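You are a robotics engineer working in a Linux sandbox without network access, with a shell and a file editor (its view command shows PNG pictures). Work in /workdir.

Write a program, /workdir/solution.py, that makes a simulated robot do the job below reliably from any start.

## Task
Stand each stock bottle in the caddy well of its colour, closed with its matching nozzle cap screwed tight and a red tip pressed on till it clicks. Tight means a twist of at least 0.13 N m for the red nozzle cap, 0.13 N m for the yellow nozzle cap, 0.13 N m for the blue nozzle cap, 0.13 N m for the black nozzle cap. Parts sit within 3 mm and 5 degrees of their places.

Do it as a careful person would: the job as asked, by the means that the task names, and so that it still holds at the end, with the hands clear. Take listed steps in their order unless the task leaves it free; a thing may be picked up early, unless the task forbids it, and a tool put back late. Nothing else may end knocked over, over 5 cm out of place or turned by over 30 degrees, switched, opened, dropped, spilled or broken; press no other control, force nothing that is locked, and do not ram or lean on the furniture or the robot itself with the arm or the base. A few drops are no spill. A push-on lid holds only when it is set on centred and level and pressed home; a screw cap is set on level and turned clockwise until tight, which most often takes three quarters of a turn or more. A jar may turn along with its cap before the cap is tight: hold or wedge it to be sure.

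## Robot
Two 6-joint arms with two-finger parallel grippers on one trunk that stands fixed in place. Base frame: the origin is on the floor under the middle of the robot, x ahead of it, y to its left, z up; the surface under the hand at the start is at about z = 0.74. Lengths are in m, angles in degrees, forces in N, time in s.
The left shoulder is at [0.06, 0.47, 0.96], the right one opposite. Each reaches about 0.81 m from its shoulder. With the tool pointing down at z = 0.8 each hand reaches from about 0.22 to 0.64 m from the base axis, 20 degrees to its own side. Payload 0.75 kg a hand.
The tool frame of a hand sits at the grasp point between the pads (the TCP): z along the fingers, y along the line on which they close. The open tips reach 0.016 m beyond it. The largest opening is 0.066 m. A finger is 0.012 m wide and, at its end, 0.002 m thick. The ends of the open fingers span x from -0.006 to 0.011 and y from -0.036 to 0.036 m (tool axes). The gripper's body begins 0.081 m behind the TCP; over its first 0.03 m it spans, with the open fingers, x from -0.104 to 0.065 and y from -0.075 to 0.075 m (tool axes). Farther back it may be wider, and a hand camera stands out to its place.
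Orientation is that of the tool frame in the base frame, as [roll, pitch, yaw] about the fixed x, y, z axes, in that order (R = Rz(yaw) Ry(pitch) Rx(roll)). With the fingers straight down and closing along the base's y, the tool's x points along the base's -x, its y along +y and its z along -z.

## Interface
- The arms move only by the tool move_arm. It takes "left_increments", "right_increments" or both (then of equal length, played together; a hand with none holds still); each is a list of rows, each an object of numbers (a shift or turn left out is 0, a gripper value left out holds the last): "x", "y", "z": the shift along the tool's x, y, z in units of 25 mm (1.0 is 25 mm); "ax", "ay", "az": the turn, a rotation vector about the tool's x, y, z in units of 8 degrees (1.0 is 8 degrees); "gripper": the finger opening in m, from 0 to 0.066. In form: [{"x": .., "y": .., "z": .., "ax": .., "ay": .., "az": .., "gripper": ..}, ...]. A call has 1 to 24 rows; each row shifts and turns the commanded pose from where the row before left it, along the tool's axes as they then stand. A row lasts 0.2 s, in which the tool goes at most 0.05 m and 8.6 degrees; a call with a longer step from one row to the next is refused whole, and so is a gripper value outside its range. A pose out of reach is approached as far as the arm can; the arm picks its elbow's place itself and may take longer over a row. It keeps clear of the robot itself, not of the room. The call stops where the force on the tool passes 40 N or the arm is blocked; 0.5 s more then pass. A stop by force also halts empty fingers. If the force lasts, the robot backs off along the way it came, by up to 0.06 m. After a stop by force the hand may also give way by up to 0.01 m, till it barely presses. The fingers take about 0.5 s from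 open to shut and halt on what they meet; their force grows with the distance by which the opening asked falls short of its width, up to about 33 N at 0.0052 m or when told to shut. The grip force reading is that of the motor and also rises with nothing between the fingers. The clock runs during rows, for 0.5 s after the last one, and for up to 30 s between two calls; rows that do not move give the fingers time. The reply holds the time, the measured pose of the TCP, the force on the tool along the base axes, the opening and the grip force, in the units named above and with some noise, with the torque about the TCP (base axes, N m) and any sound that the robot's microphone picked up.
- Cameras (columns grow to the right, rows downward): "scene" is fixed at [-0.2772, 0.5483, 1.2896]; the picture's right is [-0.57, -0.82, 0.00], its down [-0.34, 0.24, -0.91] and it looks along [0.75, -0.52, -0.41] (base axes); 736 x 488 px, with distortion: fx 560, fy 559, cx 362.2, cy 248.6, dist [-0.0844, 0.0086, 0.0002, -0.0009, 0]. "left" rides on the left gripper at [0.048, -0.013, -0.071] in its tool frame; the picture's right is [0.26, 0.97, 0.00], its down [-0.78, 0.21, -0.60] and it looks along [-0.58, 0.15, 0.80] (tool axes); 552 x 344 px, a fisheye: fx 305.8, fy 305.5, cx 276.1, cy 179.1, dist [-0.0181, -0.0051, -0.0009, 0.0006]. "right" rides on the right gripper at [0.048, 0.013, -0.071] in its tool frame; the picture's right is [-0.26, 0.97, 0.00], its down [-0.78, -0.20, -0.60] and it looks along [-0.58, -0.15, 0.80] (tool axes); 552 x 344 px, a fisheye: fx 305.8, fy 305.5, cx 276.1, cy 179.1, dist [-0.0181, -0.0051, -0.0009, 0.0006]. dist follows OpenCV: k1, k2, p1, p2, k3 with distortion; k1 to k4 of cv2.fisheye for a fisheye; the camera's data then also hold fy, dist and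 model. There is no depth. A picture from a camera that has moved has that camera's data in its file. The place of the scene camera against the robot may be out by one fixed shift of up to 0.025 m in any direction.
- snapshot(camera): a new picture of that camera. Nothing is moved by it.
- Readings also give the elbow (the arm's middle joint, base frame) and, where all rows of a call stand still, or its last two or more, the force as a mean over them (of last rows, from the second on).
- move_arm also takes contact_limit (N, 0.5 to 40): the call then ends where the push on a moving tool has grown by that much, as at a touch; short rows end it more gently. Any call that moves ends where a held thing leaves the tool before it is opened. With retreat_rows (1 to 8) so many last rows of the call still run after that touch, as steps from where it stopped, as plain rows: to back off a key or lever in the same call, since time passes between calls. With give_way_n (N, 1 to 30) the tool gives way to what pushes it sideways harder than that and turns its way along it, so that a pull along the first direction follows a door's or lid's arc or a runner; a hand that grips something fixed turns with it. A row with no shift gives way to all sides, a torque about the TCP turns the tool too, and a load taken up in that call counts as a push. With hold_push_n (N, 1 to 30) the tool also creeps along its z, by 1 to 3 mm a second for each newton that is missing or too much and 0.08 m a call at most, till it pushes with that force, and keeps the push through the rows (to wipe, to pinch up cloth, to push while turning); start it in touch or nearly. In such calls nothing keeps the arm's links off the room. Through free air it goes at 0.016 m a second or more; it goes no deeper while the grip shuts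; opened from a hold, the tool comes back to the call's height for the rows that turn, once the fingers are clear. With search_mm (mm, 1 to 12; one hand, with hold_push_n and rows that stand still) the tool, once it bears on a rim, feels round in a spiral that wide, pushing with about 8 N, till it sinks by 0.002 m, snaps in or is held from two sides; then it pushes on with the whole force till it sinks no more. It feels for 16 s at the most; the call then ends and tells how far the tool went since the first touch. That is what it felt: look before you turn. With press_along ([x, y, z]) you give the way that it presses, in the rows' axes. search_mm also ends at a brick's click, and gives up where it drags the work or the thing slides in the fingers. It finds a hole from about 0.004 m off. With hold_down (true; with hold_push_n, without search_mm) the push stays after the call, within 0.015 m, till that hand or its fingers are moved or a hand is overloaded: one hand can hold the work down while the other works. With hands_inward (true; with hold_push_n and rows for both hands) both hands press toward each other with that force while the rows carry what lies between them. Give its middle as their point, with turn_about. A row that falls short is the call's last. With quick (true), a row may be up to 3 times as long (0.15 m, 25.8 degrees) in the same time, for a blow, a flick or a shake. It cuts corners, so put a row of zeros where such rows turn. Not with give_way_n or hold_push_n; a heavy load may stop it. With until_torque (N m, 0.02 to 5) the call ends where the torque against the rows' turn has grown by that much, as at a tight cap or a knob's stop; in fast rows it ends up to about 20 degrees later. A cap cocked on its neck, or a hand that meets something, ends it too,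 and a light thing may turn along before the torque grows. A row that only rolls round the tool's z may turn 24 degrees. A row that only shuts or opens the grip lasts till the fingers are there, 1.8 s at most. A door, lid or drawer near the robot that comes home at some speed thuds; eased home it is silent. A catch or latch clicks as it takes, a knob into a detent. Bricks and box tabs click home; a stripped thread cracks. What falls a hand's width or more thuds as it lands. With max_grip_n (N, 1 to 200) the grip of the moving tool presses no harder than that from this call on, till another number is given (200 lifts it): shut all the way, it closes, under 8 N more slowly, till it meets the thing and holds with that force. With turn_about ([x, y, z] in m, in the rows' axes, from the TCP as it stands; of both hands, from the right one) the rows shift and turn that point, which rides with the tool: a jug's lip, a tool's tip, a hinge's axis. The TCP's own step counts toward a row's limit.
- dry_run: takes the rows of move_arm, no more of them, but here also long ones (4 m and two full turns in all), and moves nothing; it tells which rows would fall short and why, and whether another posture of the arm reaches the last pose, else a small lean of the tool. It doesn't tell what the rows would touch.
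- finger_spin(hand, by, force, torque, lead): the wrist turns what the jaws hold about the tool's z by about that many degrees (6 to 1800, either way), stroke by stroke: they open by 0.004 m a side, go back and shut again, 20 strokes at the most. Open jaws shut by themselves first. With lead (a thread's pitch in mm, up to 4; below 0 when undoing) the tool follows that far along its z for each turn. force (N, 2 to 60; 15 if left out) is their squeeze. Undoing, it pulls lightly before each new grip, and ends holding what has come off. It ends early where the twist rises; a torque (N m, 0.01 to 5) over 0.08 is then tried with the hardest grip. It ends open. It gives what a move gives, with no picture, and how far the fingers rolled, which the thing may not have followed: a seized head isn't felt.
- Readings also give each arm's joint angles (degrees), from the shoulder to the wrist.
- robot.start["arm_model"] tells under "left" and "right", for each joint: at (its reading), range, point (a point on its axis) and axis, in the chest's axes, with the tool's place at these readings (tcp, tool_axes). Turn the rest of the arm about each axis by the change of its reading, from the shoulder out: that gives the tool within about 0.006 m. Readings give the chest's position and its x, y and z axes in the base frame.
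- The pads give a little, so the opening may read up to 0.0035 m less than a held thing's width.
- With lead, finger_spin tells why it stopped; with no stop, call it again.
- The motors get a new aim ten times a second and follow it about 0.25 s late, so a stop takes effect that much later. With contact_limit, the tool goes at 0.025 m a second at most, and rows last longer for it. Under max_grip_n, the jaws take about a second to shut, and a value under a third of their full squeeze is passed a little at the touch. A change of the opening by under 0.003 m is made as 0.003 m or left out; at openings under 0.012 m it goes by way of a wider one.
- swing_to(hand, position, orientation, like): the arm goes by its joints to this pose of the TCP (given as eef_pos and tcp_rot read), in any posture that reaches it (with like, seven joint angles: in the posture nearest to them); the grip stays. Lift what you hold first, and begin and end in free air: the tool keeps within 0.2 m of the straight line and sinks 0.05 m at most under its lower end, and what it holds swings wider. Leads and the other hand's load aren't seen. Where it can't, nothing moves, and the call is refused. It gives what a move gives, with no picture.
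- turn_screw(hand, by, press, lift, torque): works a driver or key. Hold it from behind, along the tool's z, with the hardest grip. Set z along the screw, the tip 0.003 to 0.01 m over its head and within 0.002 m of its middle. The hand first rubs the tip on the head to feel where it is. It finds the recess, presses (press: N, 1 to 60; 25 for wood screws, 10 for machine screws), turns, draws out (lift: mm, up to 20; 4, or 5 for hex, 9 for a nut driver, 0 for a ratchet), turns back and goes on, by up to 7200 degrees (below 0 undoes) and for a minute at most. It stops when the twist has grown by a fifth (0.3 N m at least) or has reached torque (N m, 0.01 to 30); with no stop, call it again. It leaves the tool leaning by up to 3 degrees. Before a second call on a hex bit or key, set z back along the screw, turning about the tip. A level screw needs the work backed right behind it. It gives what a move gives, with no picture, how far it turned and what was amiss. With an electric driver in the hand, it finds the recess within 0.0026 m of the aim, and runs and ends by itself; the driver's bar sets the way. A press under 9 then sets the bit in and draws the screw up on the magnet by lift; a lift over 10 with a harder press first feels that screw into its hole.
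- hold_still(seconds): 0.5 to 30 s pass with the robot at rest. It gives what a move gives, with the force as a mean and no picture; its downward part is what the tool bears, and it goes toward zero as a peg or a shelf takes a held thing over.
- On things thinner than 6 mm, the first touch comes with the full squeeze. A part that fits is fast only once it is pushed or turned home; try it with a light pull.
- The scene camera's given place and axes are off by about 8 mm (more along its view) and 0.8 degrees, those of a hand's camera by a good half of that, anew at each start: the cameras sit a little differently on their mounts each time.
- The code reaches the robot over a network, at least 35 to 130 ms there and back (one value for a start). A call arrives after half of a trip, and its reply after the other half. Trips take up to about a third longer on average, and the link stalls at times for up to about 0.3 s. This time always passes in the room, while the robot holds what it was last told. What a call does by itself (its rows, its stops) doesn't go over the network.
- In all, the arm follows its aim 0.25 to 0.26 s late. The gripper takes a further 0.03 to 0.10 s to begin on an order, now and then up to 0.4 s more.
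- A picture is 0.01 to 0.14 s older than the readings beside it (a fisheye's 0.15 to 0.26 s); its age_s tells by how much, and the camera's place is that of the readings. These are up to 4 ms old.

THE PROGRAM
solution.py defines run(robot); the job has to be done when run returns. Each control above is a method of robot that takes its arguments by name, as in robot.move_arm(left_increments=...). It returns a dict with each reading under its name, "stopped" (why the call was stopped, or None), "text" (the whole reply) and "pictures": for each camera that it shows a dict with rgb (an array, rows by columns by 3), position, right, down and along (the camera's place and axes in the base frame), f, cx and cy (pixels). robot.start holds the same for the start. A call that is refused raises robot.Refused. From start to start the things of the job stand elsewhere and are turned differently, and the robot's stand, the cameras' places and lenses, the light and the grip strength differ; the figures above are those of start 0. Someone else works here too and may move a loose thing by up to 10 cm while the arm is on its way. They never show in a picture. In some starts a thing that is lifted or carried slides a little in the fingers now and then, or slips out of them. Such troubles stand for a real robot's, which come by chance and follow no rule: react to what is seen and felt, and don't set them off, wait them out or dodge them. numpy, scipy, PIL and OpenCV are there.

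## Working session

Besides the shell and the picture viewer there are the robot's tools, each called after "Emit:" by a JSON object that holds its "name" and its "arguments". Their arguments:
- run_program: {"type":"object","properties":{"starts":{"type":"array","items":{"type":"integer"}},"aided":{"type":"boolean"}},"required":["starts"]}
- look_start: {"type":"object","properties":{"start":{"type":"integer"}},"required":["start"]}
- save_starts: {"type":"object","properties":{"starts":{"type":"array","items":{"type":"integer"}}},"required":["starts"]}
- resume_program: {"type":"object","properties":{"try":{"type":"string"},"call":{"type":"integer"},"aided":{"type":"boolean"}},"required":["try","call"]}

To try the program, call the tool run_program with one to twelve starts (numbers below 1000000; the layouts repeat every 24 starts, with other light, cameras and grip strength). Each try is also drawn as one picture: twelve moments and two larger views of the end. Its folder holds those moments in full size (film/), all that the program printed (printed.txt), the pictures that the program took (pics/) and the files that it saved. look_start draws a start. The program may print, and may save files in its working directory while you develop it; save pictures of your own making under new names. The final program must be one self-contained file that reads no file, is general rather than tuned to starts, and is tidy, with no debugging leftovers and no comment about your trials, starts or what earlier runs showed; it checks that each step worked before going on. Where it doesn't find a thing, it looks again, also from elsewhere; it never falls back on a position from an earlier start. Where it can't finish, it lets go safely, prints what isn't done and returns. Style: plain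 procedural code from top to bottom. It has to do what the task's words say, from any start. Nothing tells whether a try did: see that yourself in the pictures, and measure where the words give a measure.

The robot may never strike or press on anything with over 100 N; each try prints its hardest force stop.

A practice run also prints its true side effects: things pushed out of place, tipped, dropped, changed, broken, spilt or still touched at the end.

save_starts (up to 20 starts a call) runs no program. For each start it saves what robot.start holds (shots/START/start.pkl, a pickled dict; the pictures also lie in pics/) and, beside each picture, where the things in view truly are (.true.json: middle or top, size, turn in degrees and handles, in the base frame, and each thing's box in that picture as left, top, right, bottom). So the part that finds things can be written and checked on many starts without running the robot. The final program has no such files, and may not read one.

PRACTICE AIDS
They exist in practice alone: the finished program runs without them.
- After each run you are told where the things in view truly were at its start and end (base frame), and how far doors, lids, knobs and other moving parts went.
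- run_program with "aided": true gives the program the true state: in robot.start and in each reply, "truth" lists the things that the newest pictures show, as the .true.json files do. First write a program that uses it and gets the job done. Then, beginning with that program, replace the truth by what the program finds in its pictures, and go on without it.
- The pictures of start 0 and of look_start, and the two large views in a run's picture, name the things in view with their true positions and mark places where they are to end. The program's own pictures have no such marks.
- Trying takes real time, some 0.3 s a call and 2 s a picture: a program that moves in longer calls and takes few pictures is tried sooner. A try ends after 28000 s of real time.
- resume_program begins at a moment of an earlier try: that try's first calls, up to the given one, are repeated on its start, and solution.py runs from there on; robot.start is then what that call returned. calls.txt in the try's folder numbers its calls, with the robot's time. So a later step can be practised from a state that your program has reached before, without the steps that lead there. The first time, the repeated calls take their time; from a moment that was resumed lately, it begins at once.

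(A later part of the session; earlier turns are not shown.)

```bash
cd /workdir; cat src/f_plan.py src/g_look.py
```

```text
# ---------------------------------------------------------------- keeping clear

# The parts as cylinders: from, to, radius.
CYLINDERS = {"bottle": ((0, 0.143, 0.0254), (0.143, 0.162, 0.0165)), "cap": ((0, 0.015, 0.019), (0.015, 0.034, 0.006)), "tip": ((0, 0.02, 0.0065),)}
# Heights and radii of balls that cover a carried part.
LOAD_BALLS = {"bottle": [(z, 0.028) for z in (0.014, 0.04, 0.07, 0.1, 0.128)] + [(0.152, 0.019)], "cap": [(0.01, 0.021), (0.029, 0.006)], "tip": [(0.01, 0.012)]}
OVER_BOTTLES = 0.95
BACK_OFF = 0.045
LIFT = 0.045
PARKING = {"left": (0.24, 0.42, 1.08), "right": (0.24, -0.42, 1.08)}


def family(thing):
    """A part and the parts that are fixed on it."""
    return [thing] + [part for rider, _ in thing["riders"] for part in family(rider)]


def forget(thing):
    things[:] = other_things(*family(thing))


def stack_heights(thing, height=0.0):
    return [(thing["kind"], height)] + [entry for rider, rise in thing["riders"] for entry in stack_heights(rider, height + rise)]


def box_gap(centres, pose, low, high):
    local = (centres - pose[0]) @ pose[1]
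    beyond = np.maximum(low - local, local - high)
    return norm(np.maximum(beyond, 0)) + np.minimum(beyond.max(-1), 0)


def part_gap(centres, kind, p, axis):
    height = np.einsum("...i,...i", centres - p, axis)
    off = np.sqrt(np.maximum(np.einsum("...i,...i", centres - p, centres - p) - height ** 2, 0))
    beyond = [(np.maximum(low - height, height - high), off - radius) for low, high, radius in CYLINDERS[kind]]
    return np.min([np.hypot(np.maximum(a, 0), np.maximum(b, 0)) + np.minimum(np.maximum(a, b), 0) for a, b in beyond], 0)


def gaps(centres, radii, left_out=(), arm=None):
    """The room between sets of balls and each obstacle; the first is the zone where the leaflet may stand."""
    board = world.get("board", (np.array([0.4, 0, BOARD_Z]), np.eye(3)))
    easel = board[0] + [0.125, 0.025, -0.009], about(1, 20 * DEG)
    found = [box_gap(centres, easel, [0, -0.29, -0.1], [0.2, 0.29, 0.29]),
             box_gap(centres, (np.zeros(3), np.eye(3)), [-1, -0.62, 0], [0.18, 0.62, 0.835]),
             centres[..., 2] - TABLE_Z]
    if sum(thing["kind"] == "bottle" for thing in things) + len(job.get("gone", ())) < len(COLOURS):
        found.append(box_gap(centres, (np.zeros(3), np.eye(3)), [0.25, -1, 0], [1, 1, OVER_BOTTLES]))
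    if "board" in world:
        found.append(box_gap(centres, board, [*-BOARD_HALF, -0.1], [*BOARD_HALF, 0.001]))
        found.append(box_gap(centres, world["caddy"], [*-CADDY_HALF, -0.1], [*CADDY_HALF, 0]))
    found += [part_gap(centres, thing["kind"], thing["p"], thing["axis"]) for thing in other_things(*left_out)]
    if arm:
        theirs, sizes = arm_balls(arm, joints(arm), arms[arm]["width"])
        squares = np.sum(centres ** 2, -1)[..., None] - 2 * centres @ theirs.T + np.sum(theirs ** 2, -1)
        found.append((np.sqrt(np.abs(squares)) - sizes).min(-1) - 0.004)
    return np.stack([(gap - radii).min(-1) for gap in found], -1)


def arm_gaps(hand, q, width, left_out=(), both=True, loaded=False):
    centres, radii = arm_balls(hand, q, width)
    radii = 1.15 * radii + 0.001
    if loaded:
        p, R = forward(arms[hand]["base"], q)
        heights, sizes = np.array([(rise + z, size) for kind, rise in stack_heights(arms[hand]["held"]) for z, size in LOAD_BALLS[kind]]).T
        load = arms[hand]["grip"][0] + heights[:, None] * arms[hand]["grip"][1]
        centres, radii = np.concatenate([centres, p[..., None, :] + load @ np.swapaxes(R, -1, -2)], -2), np.r_[radii, sizes]
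    return gaps(centres, radii, left_out, other_hand(hand) if both else None)


def posture_cost(q):
    """Grows near the ends of the joints' ranges and the stretched wrist; infinite beyond them."""
    spare = np.minimum(q - JOINT_LOW, JOINT_HIGH - q)
    cost = np.exp(-np.abs(spare) / (8 * DEG)).sum(-1) + 3 * np.exp(-np.abs(q[..., 4]) / (10 * DEG)) + 0.3 * q[..., 3] ** 2
    return np.where((spare > 0).all(-1) & (np.abs(q[..., 4]) > 6 * DEG), cost, np.inf)


def crowding_cost(room):
    cost = np.exp(-np.maximum(room[..., 1:], 0) / 0.006).sum(-1) + np.maximum(0.02 - room[..., 0], 0) * 40
    return np.where((room[..., 1:] > 0).all(-1), cost, np.inf)


def raised(hand, q, height):
    p, R = forward(arms[hand]["base"], q)
    return np.vstack([q, straight_path(hand, q, p + height * EZ, R, int(height / 0.01))]) if height else q[None]


def find_way(hand, goal):
    """A joint path to goal that keeps clear of everything: direct, over raised ends or by way of chance postures."""
    arm, start, chance = arms[hand], joints(hand), np.random.default_rng(0)
    left_out = family(arm["held"]) if arm["held"] else ()
    lifts = [(raised(hand, start, up), raised(hand, goal, down)[::-1]) for up in (0, 0.06, 0.12, 0.2) for down in (0, 0.06, 0.12, 0.2)]
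    lifts = [pair for pair in lifts if np.isfinite(np.vstack(pair)).all()]
    for margin, tries in ((0.02, 0), (0.02, 120), (0.008, 400)):
        ways = [np.vstack(pair) for pair in lifts]
        for out, back in (lifts[k] for k in chance.integers(len(lifts), size=tries)):
            via = (out[-1] + back[0]) / 2 + chance.normal([0, -0.2, 0, 0, 0, 0], [0.25, 0.25, 0.25, 0.3, 0.4, 0.6])
            ways.append(np.vstack([out, np.clip(via, JOINT_LOW, JOINT_HIGH), back]))
        marks = [np.r_[0, np.cumsum(np.abs(np.diff(way, axis=0)) @ [0.5, 0.5, 0.35, 0.15, 0.2, 0.06] + 1e-9)] for way in ways]
        for way, mark in sorted(zip(ways, marks), key=lambda entry: entry[1][-1]):
            dense = np.linspace(0, mark[-1], int(mark[-1] / 0.02) + 4)
            path = np.stack([np.interp(dense, mark, way[:, j]) for j in range(6)], 1)
            room = arm_gaps(hand, path, arm["width"], left_out, loaded=bool(left_out))
            ends = room[[0, -1]] - 0.2 * np.abs(room[[0, -1]]) - 0.001
            away = np.maximum(np.stack([dense, dense[::-1]]) - 0.05, 0)[..., None] * 0.1
            if (room > np.minimum(margin, (ends[:, None] + away).min(0))).all():
                return path
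    return None


def check_hold(hand):
    """Notices when the held part has left the fingers."""
    arm = arms[hand]
    if arm["held"] and arm["width"] < 1.3 * RADIUS[arm["held"]["kind"]] - 0.002:
        thing, arm["held"] = arm["held"], None
        forget(thing)
        raise RuntimeError(f"the {name(thing)} has slipped out of the fingers")


def travel(hand, goal):
    for _ in range(3):
        if np.abs(joints(hand) - goal).max() < 3 * DEG:
            return
        path = find_way(hand, goal)
        require(path is not None, f"the {hand} arm finds no free way")
        reply = follow(hand, paced(hand, path, 0.7 if arms[hand]["held"] else 1.0))
        if reply["stopped"]:
            take_in(job["robot"].hold_still(seconds=1))
        check_hold(hand)
        require(not reply["stopped"], f"the {hand} arm was stopped: {reply['stopped']}")
        if norm(tool_pose(hand)[0] - forward(arms[hand]["base"], goal)[0]) < 0.015 and abs(joints(hand)[3] - goal[3]) < 30 * DEG:
            return
    raise RuntimeError(f"the {hand} arm does not get where it is sent")


def park(hand):
    if not arms[hand]["held"]:
        travel(hand, inverse(arms[hand]["base"], np.array(PARKING[hand]), tool_axes(0, 0, 0)))


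# ---------------------------------------------------------------- choosing grasps and views

def grasps(kind):
    """Rows of: height on the part, angle of its axis to the hand's, depth between the fingers, opening, cost."""
    if kind == "bottle":
        return np.array([(height, angle, depth, width, abs(abs(angle) - 40) / 100 + (width < 0.06) * 1.5)
                         for height in (0.07, 0.09, 0.11, 0.13) for depth, width in ((0.006, 0.065), (0.011, 0.057))
                         for angle in (0, 20, -20, 40, -40, 55, -55, 70, -70, 85, -85, 105, -105, 125, -125)])
    if kind == "cap":
        return np.array([(0.008, angle, depth, width, abs(angle) / 15 + (width < 0.05) + 300 * (depth - 0.01))
                         for depth in (0.01, 0.0125) for width in (0.054, 0.045)
                         for angle in (0, 10, -10, 20, -20, 40, -40, 65, -65, 90, -90, 110, -110)])
    return np.array([(0.011, angle, depth, width, abs(abs(angle) - 62) / 25 + (angle > 0) * 0.7 + (width < 0.02) + 600 * (depth - 0.012))
                     for depth in (0.012, 0.013, 0.014, 0.015) for width in (0.022, 0.018)
                     for angle in (0, 25, -25, 50, -50, 58, -58, 66, -66, 75, -75, 85, -85, 100, -100, 115, -115, 130, -130)])


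def grip_of(grasp):
    """A part's lower end and axis in the tool's frame, for one grasp or rows of them."""
    axis = about(1, -grasp[..., 1] * DEG) @ -EZ
    return np.array([0.0034, 0.0003, 0]) + grasp[..., 2:3] * EZ - grasp[..., 0:1] * axis, axis


def poses_round(p, axis, grip, count=36):
    """The tool poses all round an axis that bring the grip's point and axis to p and axis."""
    frame = about(2, np.arctan2(axis[1], axis[0])) @ about(1, np.arccos(np.clip(axis[2], -1, 1)))
    R = frame @ about(2, np.arange(count) * 2 * np.pi / count) @ (np.diag([1, -1, -1]) @ turn_onto(grip[1], -EZ))
    return p - R @ grip[0], R


def rate(hand, p, R, width, left_out, rise):
    """The cost of tool poses at a part, counting the way up by rise and the way back along the fingers."""
    base, both = arms[hand]["base"], arms[other_hand(hand)]["held"] is not None
    q = inverse(base, p, R)
    stages = [q, inverse(base, p + rise, R, q), inverse(base, p - BACK_OFF * R[..., 2], R, q)]
    cost = np.mean([posture_cost(stage) for stage in stages], 0) + 0.1 * np.abs(np.nan_to_num(q[..., 5]))
    for stage, share in zip(stages, (1.0, 0.5, 0.5)):
        for opening in np.unique(width):
            left = np.isfinite(cost) & (width == opening)
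            if left.any():
                cost[left] += share * crowding_cost(arm_gaps(hand, stage[left], opening, left_out, both))
    return cost


def rate_grips(hand, thing, grips, widths, p, axis, rise, left_out):
    """For each grip the cost and the tool pose of the best way to have the part at p and axis."""
    at, R = map(np.array, zip(*[poses_round(p, axis, grip) for grip in grips]))
    cost = rate(hand, at, R, np.reshape(widths, (-1, 1)), left_out, rise)
    cost += np.abs(R[..., 2, 1]) * (8 if thing["kind"] == "tip" else 1.5)
    best = np.arange(len(cost)), cost.argmin(1)
    return cost[best], at[best], R[best]


def rolling_aside(thing):
    """The lying bottles that lie so close to a lying bottle that a finger has to part them."""
    lying = [other for other in things if other["kind"] == thing["kind"] == "bottle" and max(other["axis"][2], thing["axis"][2]) < 0.2]
    return [other for other in lying if part_gap(middle(thing), "bottle", other["p"], other["axis"]) < RADIUS["bottle"] + 0.012]


def plan_grasp(thing, hands, goal=None, rows=None):
    """The cheapest hand and grasp to take a part and bring it to a goal (place, axis, way in); its cost is infinite if there is none."""
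    rows = (grasps(thing["kind"]) if rows is None else rows).copy()
    body, (p, axis) = hand_balls(OPEN)[:-2 * len(FINGER_BALLS)], grip_of(rows)
    room = np.min([part_gap(body[:, None, :3], kind, p + rise * axis, axis) - body[:, 3:] for kind, rise in stack_heights(thing)], (0, 1))
    if thing["kind"] == "bottle":
        upright = thing["axis"][2] > 0.9 and (goal is None or goal[1][2] > 0.9)
        rows[:, 4] += 8 * (0.13 - rows[:, 0]) if upright else 40 * np.abs(rows[:, 0] - 0.075)
    rows, plans = rows[room > 0.006], [dict(cost=np.inf)]
    for hand in hands:
        cost, at, R = rate_grips(hand, thing, zip(*grip_of(rows)), rows[:, 3], thing["p"], thing["axis"], LIFT * EZ, family(thing) + rolling_aside(thing))
        cost, usable = cost + rows[:, 4], np.isfinite(cost)
        if goal is not None and usable.any():
            cost[usable] += rate_grips(hand, thing, zip(*grip_of(rows[usable])), rows[usable, 3], *goal, family(thing))[0]
        best = cost.argmin()
        plans.append(dict(cost=cost[best], hand=hand, grasp=rows[best], p=at[best], R=R[best]))
    return min(plans, key=lambda plan: plan["cost"])


def plan_view(hand, point, left_out, distances, across=None):
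    """Joint angles from which the hand's camera has a free view of a point, if asked at right angles to across."""
    side = 1 if hand == "left" else -1
    grip = np.array([0.049, -0.013 * side, -0.071]), unit([0.39, -0.1 * side, -0.914])
    ways = np.vstack([np.cos(rise) * ring_directions(18) + np.sin(rise) * EZ for rise in np.array([20, 35, 50, 70]) * DEG])
    sight = gaps(point + ways[:, None] * np.linspace(0.05, max(distances), 12)[:, None], 0.008, left_out, other_hand(hand))[:, 1:]
    sight[:, 1] = 1
    best = np.inf, None
    for rank, distance in enumerate(distances):
        free = ways[sight.min(1) > 0]
        if len(free) == 0:
            break
        q = inverse(arms[hand]["base"], *map(np.array, zip(*[poses_round(point + distance * way, way, grip, 12) for way in free])))
        cost = posture_cost(q) + 0.2 * np.abs(q - joints(hand)).sum(-1) + 0.5 * rank
        cost += (3 * (1 - free[:, 2]) if across is None else 4 * np.abs(free @ across) + 2 * free[:, 2])[:, None]
        q, cost = q[np.isfinite(cost)], cost[np.isfinite(cost)]
        if len(q):
            cost += crowding_cost(arm_gaps(hand, q, OPEN) - 0.015)
            best = min(best, (cost.min(), q[cost.argmin()]), key=lambda entry: entry[0])
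    return best[1]


# ---------------------------------------------------------------- looking round

# Places and tool angles from which the left hand looks over the table; the right hand takes their mirror images.
SURVEY = ((0.22, 0.16, 1.01, -10, 20, 10), (0.49, 0.43, 1.04, -20, 50, -170), (0.51, 0.04, 1.01, -20, 40, -120),
          (0.56, 0.34, 1.1, -80, 50, 130), (0.28, 0.0, 1.03, -80, 0, -100), (0.39, 0.43, 1.02, -100, 50, -130),
          (0.46, 0.38, 1.03, -40, -10, 70), (0.32, 0.0, 1.01, 0, 60, -120))
WELL_DEPTH = 0.04
parts = [dict(kind=kind, colour="red" if kind == "tip" else colour, number=4 * i + k, riders=[], fast=False, troubles=0)
         for i, kind in enumerate(PROFILE) for k, colour in enumerate(COLOURS)]


def known(part):
    return len(other_things(part)) < len(things)


def loose_parts(*kinds):
    """The parts of these kinds that are not fixed on another part."""
    riding = [rider["number"] for part in parts for rider, _ in part["riders"]]
    return [part for part in parts if part["kind"] in kinds and part["number"] not in riding]


def well_floor(bottle):
    p, R = world["caddy"]
    return p + R @ (WELLS[COLOURS.index(bottle["colour"])] - WELL_DEPTH * EZ), R[:, 2]


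def look(hand):
    return prepare(take_shot(hand))


def survey(shift=0.0):
    shots = []
    for hand, side in zip(HANDS, (1, -1)):
        park(other_hand(hand))
        set_fingers(hand, OPEN)
        for x, y, z, heading, lean, spin in SURVEY:
            q = inverse(arms[hand]["base"], np.array([x - shift, side * (y - shift), z]), tool_axes(side * heading, lean, side * spin))
            if arm_gaps(hand, q, OPEN).min() > 0.01:
                travel(hand, q)
                shots.append(take_shot(hand))
    park("right")
    return shots


def fit_caddy(shots, spread, reaches):
    """The caddy's pose moved to where its edges are in the shots, and the share of the edges that agree then."""
    before, total, clears = world["caddy"], np.zeros(6), [shot["clear"].copy() for shot in shots]
    for shot, clear in zip(shots, clears):
        for thing in things:
            if thing["kind"] == "bottle":
                blot(clear, shot, hull_points(thing), 3)
    for reach in reaches:
        origin = world["caddy"][0]
        J, miss, weight = map(np.concatenate, zip(*[caddy_misses(shot, reach, origin, clear) for shot, clear in zip(shots, clears)]))
        change = robust_step(J, miss, weight, np.array(spread), -total, reach)
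        total += change
        world["caddy"] = shifted(world["caddy"], change, origin)
    pose, world["caddy"] = world["caddy"], before
    return pose, np.sum((weight > 0.3) & (np.abs(miss - J @ change) < 1.5)) / (np.sum(weight >= 0) + 5)


def find_caddy(shots):
    """Fits the caddy where it was or, failing that, where one of the shots shows it; the bottles in it go along."""
    spread, reaches, fits = [0.01, 0.01, 0.002, 0.05, 0.05, 0.1], (14, 10, 6, 4, 3, 2), []
    for start in itertools.chain([world["caddy"]], (sight_caddy(shot)[1] for shot in shots)):
        if start is not None and not any(share > 0.6 for _, share in fits):
            world["caddy"] = start
            fits.append(fit_caddy(shots, spread, reaches))
    world["caddy"] = max(fits, key=lambda entry: entry[1])[0]
    for bottle in loose_parts("bottle"):
        if bottle["fast"]:
            put(bottle, *well_floor(bottle))


def note_found(part, found):
    put(part, found["p"], found["axis"])
    if not known(part):
        things.extend(family(part))


def take_stock(shots):
    """Checks the known parts against the shots and searches them for the others.

    The first round is lenient, since parts that are not yet known may hide each other; the second goes strip by strip.
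    """
    for least, strips in ((0.5, 1), (0.6, 4)):
        centres = [(0.48, ((k + 0.5) / strips - 0.5) * 1.12) for k in range(strips)]
        for part in loose_parts(*PROFILE):
            if known(part) and not part["fast"]:
                seen = best_fit(part, shots, 0.004)
                if plausible(seen, least):
                    note_found(part, seen)
                else:
                    forget(part)
        for part in loose_parts(*PROFILE):
            found = None if known(part) else search(part, shots, centres, (0.3, 0.56 / strips), least)
            if found:
                note_found(part, found)


def seek(part):
    """Looks for a missing part from close by, spot after spot, beginning where it was last. Tells whether it is found."""
    spots = np.array([[x, y, BOARD_Z] for x in (0.33, 0.48, 0.63) for y in np.arange(-3, 4) * 0.15])
    last = part.get("p", np.array([0.45, {"bottle": 0.3, "cap": -0.3, "tip": 0}[part["kind"]], BOARD_Z]))
    shots = []
    for spot in spots[np.argsort(norm(spots - last))]:
        hand = "left" if spot[1] > 0 else "right"
        park(other_hand(hand))
        for across in (None, unit(spot - SHOULDER[hand])):
            q = plan_view(hand, spot, (), (0.28, 0.34), across)
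            if q is not None:
                travel(hand, q)
                shots.append(look(hand))
        found = search(part, shots, [spot], (0.14, 0.14)) if shots else None
        if found:
            note_found(part, found)
            return True
    return False


def confirm(thing, shots):
    """Fits a part that rests where it is believed to be."""
    spread = [0.005, 0.005, 0.0002, 0.005, 0.005, 0.3] if is_flat(thing) else [0.004, 0.004, 0.001, 0.04, 0.04, 0.2]
    seen = fit(thing, views_of(thing, shots), spread, slack=0.006)
    require(seen["match"] > 0.45, f"the {name(thing)} is not where it was")
    return rested(seen)


def check_grip(hand, shots):
    """Measures how the held part sits in the fingers."""
    thing, (p, R) = arms[hand]["held"], tool_pose(hand)
    play = 0.001 + 0.1 * RADIUS[thing["kind"]]
    seen = fit(thing, views_of(thing, shots), [play, 0.0004, play, 0.015, 0.1, 0.015], R, slack=0.006)
    require(seen["match"] > 0.4, f"the {name(thing)} does not sit in the fingers as it should")
    arms[hand]["grip"] = (seen["p"] - p) @ R, seen["axis"] @ R
    put(thing, seen["p"], seen["axis"])


def side_shot(hand, point, left_out):
    """A shot of a point by the other hand, across the view of this hand's camera; None if there is no such view."""
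    helper, (p, R) = other_hand(hand), tool_pose(hand)
    q = plan_view(helper, point, left_out, (0.17, 0.22, 0.28, 0.35), unit((point - p - R @ [0.048, 0, -0.071]) * [1, 1, 0]))
    if q is None or find_way(helper, q) is None:
        return None
    set_fingers(helper, OPEN)
    travel(helper, q)
    shot = look(helper)
    park(helper)
    return shot
```

```bash
cd /workdir; cat src/h_handle.py; cat exp/dbg.py mk.sh src/log.py
```

```text
# ---------------------------------------------------------------- picking up and setting down

EASY = 9.0


def grasp(thing, hands, goal=None, rows=None):
    """Shuts the fingers of the best hand on a part, after a look from close by. Gives the hand."""
    for _ in range(3):
        plan = plan_grasp(thing, hands, goal, rows)
        require(np.isfinite(plan["cost"]), f"there is no way to take the {name(thing)}")
        hand, p, R = plan["hand"], plan["p"], plan["R"]
        park(other_hand(hand))
        set_fingers(hand, plan["grasp"][3])
        travel(hand, inverse(arms[hand]["base"], p - BACK_OFF * R[:, 2], R))
        seen, before = confirm(thing, [look(hand)]), dict(thing)
        put(thing, seen["p"], seen["axis"])
        if norm(middle(seen) - middle(before)) < 0.005 and angle_between(seen["axis"], before["axis"]) < 10 * DEG:
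            break
    change = turn_onto(before["axis"], thing["axis"])
    p, R = thing["p"] + change @ (p - before["p"]), change @ R
    short = p - (0.016 + RADIUS[thing["kind"]] - plan["grasp"][2]) * R[:, 2]
    glide(hand, short, R)
    settle(hand, short, R, 0.0012, 2)
    require(not glide(hand, p, R, 0.2)["stopped"], f"the fingers meet something at the {name(thing)}")
    settle(hand, p, R, 0.001, 2)
    shut_on(hand, thing, plan["grasp"][3])
    return hand


def shut_on(hand, thing, opening):
    arm = arms[hand]
    set_fingers(hand, 0)
    if abs(arm["width"] + 0.001 - 2 * RADIUS[thing["kind"]]) > 0.005:
        let_go(hand, opening)
        raise RuntimeError(f"the fingers have missed the {name(thing)}")
    p, R = tool_pose(hand)
    grip = (thing["p"] - p) @ R * [1, 0, 1] + 0.0003 * EY, unit(thing["axis"] @ R * [1, 0, 1])
    arm.update(held=thing, grip=grip, opening=opening, lifted=False)


def let_go(hand, opening=None):
    """Opens the fingers and draws them back."""
    arms[hand].update(held=None, lifted=False)
    set_fingers(hand, opening or arms[hand]["opening"])
    p, R = tool_pose(hand)
    back = straight_path(hand, joints(hand), p - BACK_OFF * R[:, 2], R)
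    back = back[np.isfinite(back).all(1)]
    if len(back):
        follow(hand, paced(hand, back, 0.3))


def pick_up(thing, hands, goal):
    hand = grasp(thing, hands, goal)
    p, R = tool_pose(hand)
    arms[hand]["lifted"] = True
    glide(hand, p + LIFT * EZ, R, 0.3)
    check_hold(hand)
    return hand


def plan_carry(hand, p, axis, rise):
    arm = arms[hand]
    cost, at, R = rate_grips(hand, arm["held"], [arm["grip"]], arm["opening"], p, axis, rise, family(arm["held"]))
    return cost[0], inverse(arm["base"], at[0] + rise, R[0])


def carry_over(hand, p, axis, rise):
    """Brings the held part to the beginning of its way in."""
    cost, q = plan_carry(hand, p, axis, rise)
    require(np.isfinite(cost), f"there is no way to put the {name(arms[hand]['held'])} in its place")
    travel(hand, q)


def pose_for(hand, p, axis):
    """The tool pose next to the present one that has the held part at p and axis."""
    grip, R = arms[hand]["grip"], tool_pose(hand)[1]
    R = turn_onto(R @ grip[1], axis) @ R
    return p - R @ grip[0], R


def come_near(hand, p, R, way):
    """Comes to rest exactly at the distance way before a pose, moving along it last."""
    glide(hand, p + way + 0.005 * unit(way), R, 0.4)
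    glide(hand, p + way, R, 0.2)
    settle(hand, p + way, R)
    check_hold(hand)


def bear_down(hand, p, R, axis, depths, forces):
    """Goes down along an axis through these heights over the pose, then presses there with these forces. Gives the height reached."""
    press(hand, [(p + depth * axis, R, 0 * axis) for depth in depths] + [(p, R, -force * axis) for force in forces])
    return (tool_pose(hand)[0] - p) @ axis


def set_down(hand, p, axis):
    thing = arms[hand]["held"]
    carry_over(hand, p, axis, 0.03 * EZ)
    check_grip(hand, [look(hand)])
    at, R = pose_for(hand, p, axis)
    come_near(hand, at, R, 0.005 * EZ)
    bear_down(hand, at, R, EZ, (0.003, 0.001), (0.5, 1.5, 1.5) if thing["kind"] == "bottle" else (0, 0))
    check_hold(hand)
    let_go(hand)
    put(thing, p, axis)


def free_spots(thing, radius):
    """Level places with that much room round them and none of the parts but this one, the roomiest in the middle first."""
    spots = table_grid(0.015, 0).reshape(-1, 3)
    spots[:, 2] = ground(spots)
    spots = spots[(np.abs(beyond_edge("board", BOARD_HALF, spots)) > radius + 0.004) & (spots[:, 0] > world["board"][0][0] - 0.18 + radius)]
    room = gaps(spots[:, None] + 0.02 * EZ, radius, family(thing))
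    room = np.delete(room, [2, room.shape[1] - len(other_things(*family(thing))) - 2], 1).min(1)
    cost = 3 * norm(spots - [0.34, -0.06, TABLE_Z]) - 8 * np.minimum(room, 0.06)
    return spots[room > 0.012][np.argsort(cost[room > 0.012])]


def resting_poses(thing):
    """Places and axes in which a part could be left, the handiest first."""
    level, kind = ring_directions(8), thing["kind"]
    poses, spots = [], free_spots(thing, {"bottle": 0.026, "cap": 0.02, "tip": 0.013}[kind])
    while len(spots) and len(poses) < 32:
        axes = level - 0.05 * EZ if kind == "tip" else [EZ]
        poses += [(spots[0] + resting_height(kind, axis) * EZ - axis * BODY[kind] / 2, axis) for axis in unit(axes)]
        spots = spots[norm(spots - spots[0]) > 0.05]
    return poses


def lay_aside(hand):
    """Puts a part that is in the air down at a free place."""
    thing = arms[hand]["held"]
    poses = resting_poses(thing)
    costs = [plan_carry(hand, p, axis, 0.03 * EZ)[0] + 0.05 * rank for rank, (p, axis) in enumerate(poses)]
    require(np.isfinite(costs).any(), f"there is no place to put the {name(thing)} down")
    set_down(hand, *poses[np.argmin(costs)])


def lay_handier(thing, hands, goal, limit):
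    """Moves a part to where it can be taken for its goal at a cost under the limit. Tells whether there is such a place."""
    best = limit, None
    for p, axis in resting_poses(thing):
        cost = plan_grasp(dict(thing, p=p, axis=axis), hands, goal)["cost"]
        if cost < best[0]:
            best = min(best, (max(cost, plan_grasp(thing, HANDS, (p, axis, 0.03 * EZ))["cost"]), (p, axis)), key=lambda entry: entry[0])
        if best[0] < EASY:
            break
    if best[1]:
        set_down(pick_up(thing, HANDS, (*best[1], 0.03 * EZ)), *best[1])
    return best[1] is not None


def make_ready(thing, hands, goal):
    """Lays a part anew if it is hard to take for its goal as it lies."""
    cost = plan_grasp(thing, hands, goal)["cost"]
    if cost > 1.5 * EASY:
        lay_handier(thing, hands, goal, cost - 3)
# ---- development wrapper: logs state and fits
import copy as _cp, base64 as _b64, zlib as _z, traceback as _tb
np.set_printoptions(linewidth=200,suppress=True,precision=1)
_G=globals(); _depth=[0]; _tr=open('trace.txt','w')
def _state(): return _pk.dumps((parts,things,arms,world,job.get('gone')))
def _say(*a): print('%d %.0f'%(job['robot']._n-1,job['reply']['t']),'.'*_depth[0],*a,file=_tr,flush=True)
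def _short(x):
    if isinstance(x,dict) and 'kind' in x: return name(x)+str(x['number'])
    if isinstance(x,str): return x
    return ''
def _wrap(n,after=None,state=True):
    f=_G[n]
    def g(*a,**k):
        if state: job['robot'].note('state',fn=n,state=_state()); _say(n,*[s for s in map(_short,a) if s]); _depth[0]+=1
        try: r=f(*a,**k)
        except RuntimeError as e:
            if not hasattr(e,'told'): e.told=1; _say('!!',e)
            raise
        finally: _depth[0]-=state
        if after: after(r,*a,**k)
        return r
    _G[n]=g
def _fit(r,t,views,spread,frame=np.eye(3),slack=.005):
    if _quiet[0]: return
    job['robot'].note('fit',before={k:t[k] for k in('kind','colour','number','p','axis')},after={k:v for k,v in r.items() if k!='riders'},shots=[s.get('n') for s,_ in views],ats=[s['at'] for s,_ in views],spread=spread,frame=frame,state=_state())
    _say(' fit',name(t),[s.get('n') for s,_ in views],'d',(middle(r)-middle(t))@frame*1000,'%.1f'%(angle_between(r['axis'],t['axis'])/DEG),'m%.2f a%.2f c%.2f'%(r['match'],r['agreement'],r['contrast']))
_quiet=[0]
def _hush(n):
    f=_G[n]
    def g(*a,**k):
        _quiet[0]+=1
        try: return f(*a,**k)
        finally: _quiet[0]-=1
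    _G[n]=g
_wrap('fit',_fit,False); _hush('take_stock'); _hush('search')
_wrap('take_shot',lambda r,h:r.update(n=job['robot']._n-1),False)
_plan={}
_wrap('plan_grasp',lambda r,*a,**k:_plan.update(r),False)
def _F(h): r=job['reply']; return 'F%s o%.1f %s %s'%(np.array(r[h+'_contact_force']),r[h+'_opening']*1000,r['stopped'] or '',r.get('heard',''))
_wrap('shut_on',lambda r,h,t,o:_say(' shut',h,_plan['grasp'][:4]*[1000,1,1000,1000],'cost %.1f'%_plan['cost'],'e',(tool_pose(h)[0]-_plan['p'])*1000,_F(h),job['reply'][h+'_gripper_force']),False)
_wrap('bear_down',lambda r,h,p,R,ax,d,f:_say(' bear',f,'e',(tool_pose(h)[0]-p)*1000,'%.1f'%(norm(turn_vector(tool_pose(h)[1]@R.T))/DEG),_F(h)),False)
_wrap('come_near',lambda r,h,p,R,w:_say(' near e',(tool_pose(h)[0]-p-w)*1000,'%.1f'%(norm(turn_vector(tool_pose(h)[1]@R.T))/DEG),_F(h)),False)
_wrap('spin_cap',lambda r,b,a,l,f,**k:_say(' spin %.0f..%.0f at %.0f'%(a,l,joints('right')[5]/DEG),'T',job['reply']['right_torque'][2],'e',(tool_pose('right')[0]-r-.018*EZ)*1000,_F('right')),False)
_wrap('twist',lambda r:_say(' twist %.2f'%r),False)
_wrap('fit_caddy',lambda r,s,*a:_say(' caddy',[x.get('n') for x in s],(r[0][0]-world['caddy'][0])*1000,'%.2f'%r[1]),False)
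_wrap('take_stock',lambda r,s:_say(' stock missing',[name(p) for p in parts if not known(p)]))
_wrap('screw_tight',lambda r,*a:_say(' turned %.0f'%r))
for _n in 'survey seek close_bottle bring_to_station grasp set_down see_neck set_cap_on press_tip_on side_shot stand_in_well lay_aside lay_handier free_hands let_go work'.split(): _wrap(_n)
_run=run
def run(robot):
    robot=_Log(robot)
    try:
        if 'RESUME' not in _G: _run(robot)
        else:
            a,b,c,d,e=_pk.loads(_z.decompress(_b64.b64decode(RESUME))); parts[:]=a; things[:]=b; arms.update(c); world.update(d); job.update(robot=robot,gone=e); take_in(robot.start)
            try: resumed()
            except RuntimeError as t: print('Trouble',t)
    except Exception: print(_tb.format_exc()[-900:])
    job['robot'].note('state',fn='end',state=_state()); print('END t=%.0f'%job['reply']['t'],sum(p['fast'] for p in parts),'of 12')
#!/bin/bash
# ./mk.sh [extra files]: development build
cd /workdir; cat src/[a-i]_*.py src/log.py exp/dbg.py "$@" > solution.py; python3 -c "import ast;ast.parse(open('solution.py').read())"
import pickle as _pk, time as _tm
class _Log:
    def __init__(s,robot):
        s._r=robot; s.start=robot.start; s.Refused=robot.Refused; s._f=open('log.pkl','wb'); s._n=0; s._w('start',{},robot.start)
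    def _w(s,name,kw,r):
        r2=dict(r); r2['pictures']={c:{k:(cv2.imencode('.png',v[:,:,::-1])[1] if k=='rgb' else v) for k,v in p.items()} for c,p in r.get('pictures',{}).items()}
        _pk.dump((s._n,name,kw,r2,_tm.time()),s._f); s._f.flush(); s._n+=1
    def note(s,name,**kw):
        _pk.dump((s._n-1,'note:'+name,kw,{},_tm.time()),s._f); s._f.flush()
    def __getattr__(s,name):
        def f(**kw):
            r=getattr(s._r,name)(**kw); s._w(name,kw,r); return r
        return f
```

```bash
cd /workdir; cat src/i_job.py
```

```text
# ---------------------------------------------------------------- the job

CAP_SET, CAP_TIGHT, TIP_HOME = 0.1565, 0.152, 0.02
PITCH = 0.0037
HOLDS = np.array([(height, angle, 0.004, 0.065, 0) for height, angle in ((0.07, -80), (0.08, -80), (0.075, -70), (0.09, -85), (0.07, 80), (0.08, 80))])


def screwing_pose(cap_base, spin):
    """The right hand's pose on a cap, with its last joint at spin degrees."""
    heading = np.arctan2(*(cap_base - arms["right"]["base"])[1::-1]) / DEG
    return cap_base + 0.018 * EZ, tool_axes(heading, 0, spin)


def working_cost(bottle):
    """How hard it is to hold a bottle with the left hand where it stands while the right one turns its cap."""
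    if bottle["axis"][2] < 0.999 or abs(bottle["p"][2] - ground(bottle["p"])) > 0.003:
        return np.inf
    q = inverse(arms["right"]["base"], *screwing_pose(along_axis(bottle, CAP_SET + 0.04), 0))
    cost = 2 * posture_cost(q) if np.isfinite(q).all() else np.inf
    return cost + plan_grasp(bottle, ["left"], rows=HOLDS)["cost"] if np.isfinite(cost) else np.inf


def plan_station(bottle):
    """The cost and the place of the best spot to bring a bottle to for its cap."""
    spots = free_spots(bottle, RADIUS["bottle"])[:120]
    costs = np.array([working_cost(dict(bottle, p=spot, axis=EZ)) for spot in spots]) + 0.01 * np.arange(len(spots))
    best = np.inf, None
    for _ in range(4):
        if np.isfinite(costs).any() and best[0] > 2 * EASY:
            spot = spots[costs.argmin()]
            best = min(best, (costs.min() + plan_grasp(bottle, HANDS, (spot, EZ, 0.03 * EZ))["cost"], spot), key=lambda entry: entry[0])
            costs[norm(spots - spot) < 0.05] = np.inf
    return best


def bring_to_station(bottle):
    if working_cost(bottle) > EASY:
        spot = plan_station(bottle)[1]
        require(spot is not None, f"there is no way to bring the {name(bottle)} between the hands")
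        set_down(pick_up(bottle, HANDS, (spot, EZ, 0.03 * EZ)), spot, EZ)


def see_neck(bottle):
    """Fits the held bottle from the right hand's camera, so that both agree on where its neck is."""
    shots = []
    for across in (EX, EY):
        q = plan_view("right", along_axis(bottle, 0.13), [bottle], (0.17, 0.22), across)
        if q is not None:
            travel("right", q)
            shots.append(look("right"))
    seen = fit(bottle, views_of(bottle, shots), [0.003, 0.003, 0.0005, 0.01, 0.01, 0.01])
    require(seen["match"] > 0.45, f"the {name(bottle)} does not stand in the left hand as it should")
    p, R = tool_pose("left")
    arms["left"]["grip"] = (seen["p"] - p) @ R, seen["axis"] @ R
    put(bottle, seen["p"], seen["axis"])


def set_cap_on(bottle, cap):
    pick_up(cap, ["right"], (along_axis(bottle, CAP_SET), EZ, 0.03 * EZ))
    carry_over("right", along_axis(bottle, CAP_SET), EZ, 0.03 * EZ)
    check_grip("right", [look("right")])
    p, R = pose_for("right", along_axis(bottle, CAP_SET), EZ)
    come_near("right", p, R, 0.009 * EZ)
    height = bear_down("right", p, R, EZ, (0.007, 0.005, 0.003, 0.001), (1, 3, 5, 5))
    check_hold("right")
    require(height < 0.003, f"the {name(cap)} does not go over the neck")
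    bear_down("right", p, R, EZ, (), (2, 0))
    let_go("right")
    put(cap, along_axis(bottle, CAP_SET), bottle["axis"])


def twist():
    return np.mean([take_in(job["robot"].hold_still(seconds=0.5))["right_torque"][2] for _ in range(3)])


def spin_cap(base, first, last, force, **options):
    """Turns the right hand on the cap from one spin to another, following the thread. Gives the cap's new place."""
    spins = np.linspace(first, last, int(np.ceil(abs(last - first) / 8)) + 1)[1:]
    places = base - np.outer(spins - first, EZ) * PITCH / 360
    press("right", [(*screwing_pose(place, spin), -force * EZ) for place, spin in zip(places, spins)], **options)
    return base - (joints("right")[5] / DEG - first) * PITCH / 360 * EZ


def screw_tight(bottle, cap):
    """Turns the cap stroke by stroke until the twist stays well over what is asked."""
    base, turned = cap["p"], 0
    p, R = screwing_pose(base, -160)
    set_fingers("right", 0.054)
    travel("right", inverse(arms["right"]["base"], p + 0.04 * EZ, R))
    seen = fit(cap, views_of(cap, [look("right")]), [0.002, 0.002, 0.0005, 0.01, 0.01, 0.01])
    require(seen["match"] > 0.4, f"the {name(cap)} does not sit on the neck")
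    base = np.r_[seen["p"][:2], base[2]]
    for _ in range(4):
        p, R = screwing_pose(base, -160)
        glide("right", p + 0.012 * EZ, R, 0.4) if turned == 0 else follow("right", paced("right", np.linspace(joints("right"), inverse(arms["right"]["base"], p, R), 30), 1))
        glide("right", p, R, 0.2)
        settle("right", p, R)
        set_fingers("right", 0)
        require(abs(arms["right"]["width"] - 2 * RADIUS["cap"]) < 0.004, f"the fingers have missed the {name(cap)}")
        force = 6 if turned == 0 else 4
        bear_down("right", p, R, EZ, (), (force / 2, force))
        while joints("right")[5] < 145 * DEG:
            first = joints("right")[5] / DEG
            base = spin_cap(base, first, min(first + 110, 155), force, until_torque=0.2)
            if job["reply"]["stopped"] or job["reply"]["right_torque"][2] > 0.17:
                for _ in range(3):
                    if twist() > 0.24:
                        break
                    spin = joints("right")[5] / DEG
                    base = spin_cap(base, spin, min(spin + 6, 165), 2)
            require(joints("right")[5] / DEG > first + 3 or twist() > 0.24, "the right hand does not turn")
            turned += joints("right")[5] / DEG - first
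            if job["reply"]["right_torque"][2] > 0.15 and twist() > 0.22:
                bear_down("right", *tool_pose("right"), EZ, (), (0, 0))
                let_go("right", 0.054)
                put(cap, base, bottle["axis"])
                return turned
        bear_down("right", *screwing_pose(base, joints("right")[5] / DEG), EZ, (), (0, 0))
        set_fingers("right", 0.054)
    raise RuntimeError(f"the {name(cap)} turns without getting tight")


def sits_on(cap, bottle):
    offset = cap["p"] - bottle["p"]
    return norm(offset[:2]) < 0.005 and 0.148 < offset[2] < 0.16 and angle_between(cap["axis"], bottle["axis"]) < 7 * DEG


def close_bottle(bottle):
    cap = parts[bottle["number"] + len(COLOURS)]
    require(known(cap) or seek(cap), f"the {name(cap)} is nowhere to be seen")
    if not sits_on(cap, bottle):
        bring_to_station(bottle)
        make_ready(cap, ["right"], (along_axis(bottle, CAP_SET), EZ, 0.03 * EZ))
    grasp(bottle, ["left"], rows=HOLDS)
    if not sits_on(cap, bottle):
        see_neck(bottle)
        set_cap_on(bottle, cap)
    turned = screw_tight(bottle, cap)
    require(turned > 150 or cap["troubles"], f"the {name(cap)} has stuck after only {turned:.0f} degrees")
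    bottle["riders"], cap["fast"] = [(cap, CAP_TIGHT)], True
    let_go("left")
    put(bottle, np.r_[bottle["p"][:2], ground(bottle["p"])], EZ)


def distance_to_wells(part):
    return min(norm((well_floor(bottle)[0] - middle(part))[:2]) for bottle in loose_parts("bottle"))


def choose_tip(goal):
    """Of the tips that are easy to take, the one that the filled wells would hem in most; else the least hard one."""
    tips = loose_parts("tip")
    require(any(map(known, tips)) or seek(tips[0]), "no tip is to be seen")
    tips = [tip for tip in tips if known(tip)]
    costs = [min(plan_grasp(tip, HANDS, goal)["cost"], 2 * EASY + plan_grasp(tip, HANDS)["cost"]) for tip in tips]
    return tips[np.argmin([max(cost, EASY) + 40 * min(distance_to_wells(tip), 0.15) + 5 * tip["troubles"] for tip, cost in zip(tips, costs)])]


def press_tip_on(bottle):
    cap = bottle["riders"][0][0]
    if bottle["axis"][2] < 0.999 or working_cost(bottle) == np.inf:
        bring_to_station(bottle)
    goal = along_axis(cap, TIP_HOME), EZ, 0.024 * EZ
    tip = choose_tip(goal)
    make_ready(tip, HANDS, goal)
    hand = pick_up(tip, HANDS, goal)
    carry_over(hand, *goal)
    own, side = look(hand), side_shot(hand, along_axis(cap, 0.035), family(bottle) + [tip])
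    shots = [shot for shot in (own, side) if shot]
    seen = confirm(cap, shots)
    put(bottle, bottle["p"] + (seen["p"] - cap["p"]) * [1, 1, 0], EZ)
    if side:
        side["at"] = side["at"] + cap["p"] - fit(cap, views_of(cap, [side]), [0.001] * 3 + [0.001] * 3, slack=0.002)["p"]
    check_grip(hand, shots)
    p, R = pose_for(hand, along_axis(cap, TIP_HOME), EZ)
    come_near(hand, p, R, 0.017 * EZ)
    job["heard"] = ""
    height = bear_down(hand, p, R, EZ, (0.014, 0.011, 0.008, 0.005, 0.003, 0.003), ())
    if height > 0.009:
        glide(hand, p + 0.025 * EZ, R, 0.3)
        raise RuntimeError("the tip does not go over the nozzle")
    for force in (6, 11, 16, 22, 28):
        if not clicked():
            bear_down(hand, p, R, EZ, (), (force - 3, force, force))
    bear_down(hand, p, R, EZ, (), (4, 0, 0))
    let_go(hand)
    put(tip, along_axis(cap, TIP_HOME), EZ)
    require(clicked(), "the tip has not clicked")
    cap["riders"], tip["fast"] = [(tip, TIP_HOME)], True


def clicked():
    return "snap" in job["heard"] or "click" in job["heard"]


def clear_round_well(bottle):
    """Moves away the small parts that could not be taken any more once the bottle stands in its well."""
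    p, axis = bottle["p"], bottle["axis"]
    for part in loose_parts("cap", "tip"):
        if known(part) and norm((middle(part) - well_floor(bottle)[0])[:2]) < 0.15:
            put(bottle, *well_floor(bottle))
            cost = plan_grasp(part, HANDS)["cost"]
            put(bottle, p, axis)
            if cost > EASY:
                lay_handier(part, HANDS, None, cost - 2)


def stand_in_well(bottle):
    clear_round_well(bottle)
    floor, axis = well_floor(bottle)
    goal = floor, axis, (WELL_DEPTH + 0.02) * axis
    make_ready(bottle, HANDS, goal)
    hand = pick_up(bottle, HANDS, goal)
    carry_over(hand, *goal)
    own, side = look(hand), side_shot(hand, floor + (WELL_DEPTH + 0.02) * axis, family(bottle))
    shots = [shot for shot in (own, side) if shot]
    pose, share = fit_caddy(shots, [0.004, 0.004, 0.001, 0.005, 0.005, 0.02], (10, 7, 5, 3, 2))
    require(share > 0.4, "the caddy is not where it was")
    world["caddy"] = pose
    if side:
        side["at"] = side["at"] + pose[0] - fit_caddy([side], [0.001] * 3 + [1e-5] * 3, (4, 3, 2))[0][0]
    check_grip(hand, shots)
    floor, axis = well_floor(bottle)
    p, R = pose_for(hand, floor, axis)
    for shift in np.vstack([np.zeros(3), 0.002 * ring_directions(6), 0.004 * ring_directions(10)]):
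        come_near(hand, p + shift, R, (WELL_DEPTH + 0.004) * axis)
        if bear_down(hand, p + shift, R, axis, WELL_DEPTH - np.array([-2, 0, 2, 4, 6, 9, 12, 12]) / 1000, ()) < WELL_DEPTH - 0.006:
            break
    else:
        glide(hand, p + goal[2], R, 0.3)
        raise RuntimeError(f"the {name(bottle)} does not go into its well")
    arms[hand]["lifted"] = False
    bear_down(hand, p + shift, R, axis, np.linspace(WELL_DEPTH - 0.016, 0, 7), (2, 4, 4))
    bear_down(hand, p + shift, R, axis, (), (0, 0))
    let_go(hand)
    put(bottle, floor, axis)
    seen = fit(bottle, views_of(bottle, [look(hand)]), [0.001, 0.001, 0.004, 0.02, 0.02, 0.02])
    put(bottle, seen["p"], seen["axis"])
    require(seen["match"] > 0.4 and in_well(bottle), f"the {name(bottle)} does not stand on the floor of its well")
    bottle["fast"] = True


def in_well(bottle):
    floor, axis = well_floor(bottle)
    return norm(bottle["p"] - floor) < 0.004 and angle_between(bottle["axis"], axis) < 5 * DEG


def next_bottle(bottles):
    """A bottle that is begun, else the one that is the easiest to fetch; those that gave trouble come later."""
    def cost(bottle):
        return 0 if bottle["riders"] or working_cost(bottle) < EASY else min(plan_station(bottle)[0], 500)

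    return min(bottles, key=lambda bottle: cost(bottle) + 400 * (bottle["troubles"] // 3))


def finish(bottle):
    if not bottle["riders"]:
        close_bottle(bottle)
    if len(family(bottle)) < 3:
        press_tip_on(bottle)
    if in_well(bottle):
        bottle["fast"] = True
    else:
        stand_in_well(bottle)


def free_hands():
    """Puts down what is in the air, lets go of everything and withdraws."""
    for hand in HANDS[::-1]:
        if arms[hand]["held"] and arms[hand]["lifted"]:
            lay_aside(hand)
        elif arms[hand]["held"] or arms[hand]["width"] < 0.04:
            let_go(hand, min(arms[hand]["width"] + 0.012, OPEN))
        park(hand)


def get_bearings():
    """Surveys the table, from other places too if need be, until the arms agree on where caddy and board are."""
    shots = []
    for shift in (0.0, 0.03, -0.02):
        world.clear()
        shots += survey(shift)
        if calibrate(shots):
            return take_stock(shots)
    raise RuntimeError("caddy and board are not found")


def find_bottles():
    for bottle in loose_parts("bottle"):
        if not known(bottle) and bottle["number"] not in job["gone"] and not seek(bottle):
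            job["gone"].append(bottle["number"])


def open_bottles():
    return [bottle for bottle in loose_parts("bottle") if known(bottle) and not bottle["fast"] and bottle["troubles"] < 6]


def work():
    upset = False
    for _ in range(24):
        bottle = None
        try:
            if upset:
                free_hands()
                shots = [prepare(shot) for shot in survey()]
                find_caddy(shots)
                take_stock(shots)
            upset = False
            find_bottles()
            if not open_bottles():
                return
            bottle = next_bottle(open_bottles())
            finish(bottle)
        except RuntimeError as trouble:
            print(f"Trouble: {trouble}.")
            upset = True
            if bottle:
                bottle["troubles"] += 1


def run(robot):
    job.update(robot=robot, gone=[])
    take_in(robot.start)
    for step in (lambda: (get_bearings(), work()), free_hands):
        try:
            step()
        except (RuntimeError, robot.Refused) as trouble:
            print(f"Given up: {trouble}.")
    for bottle in loose_parts("bottle"):
        if not bottle["fast"]:
            print(f"Not done: the {name(bottle)}.")
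```

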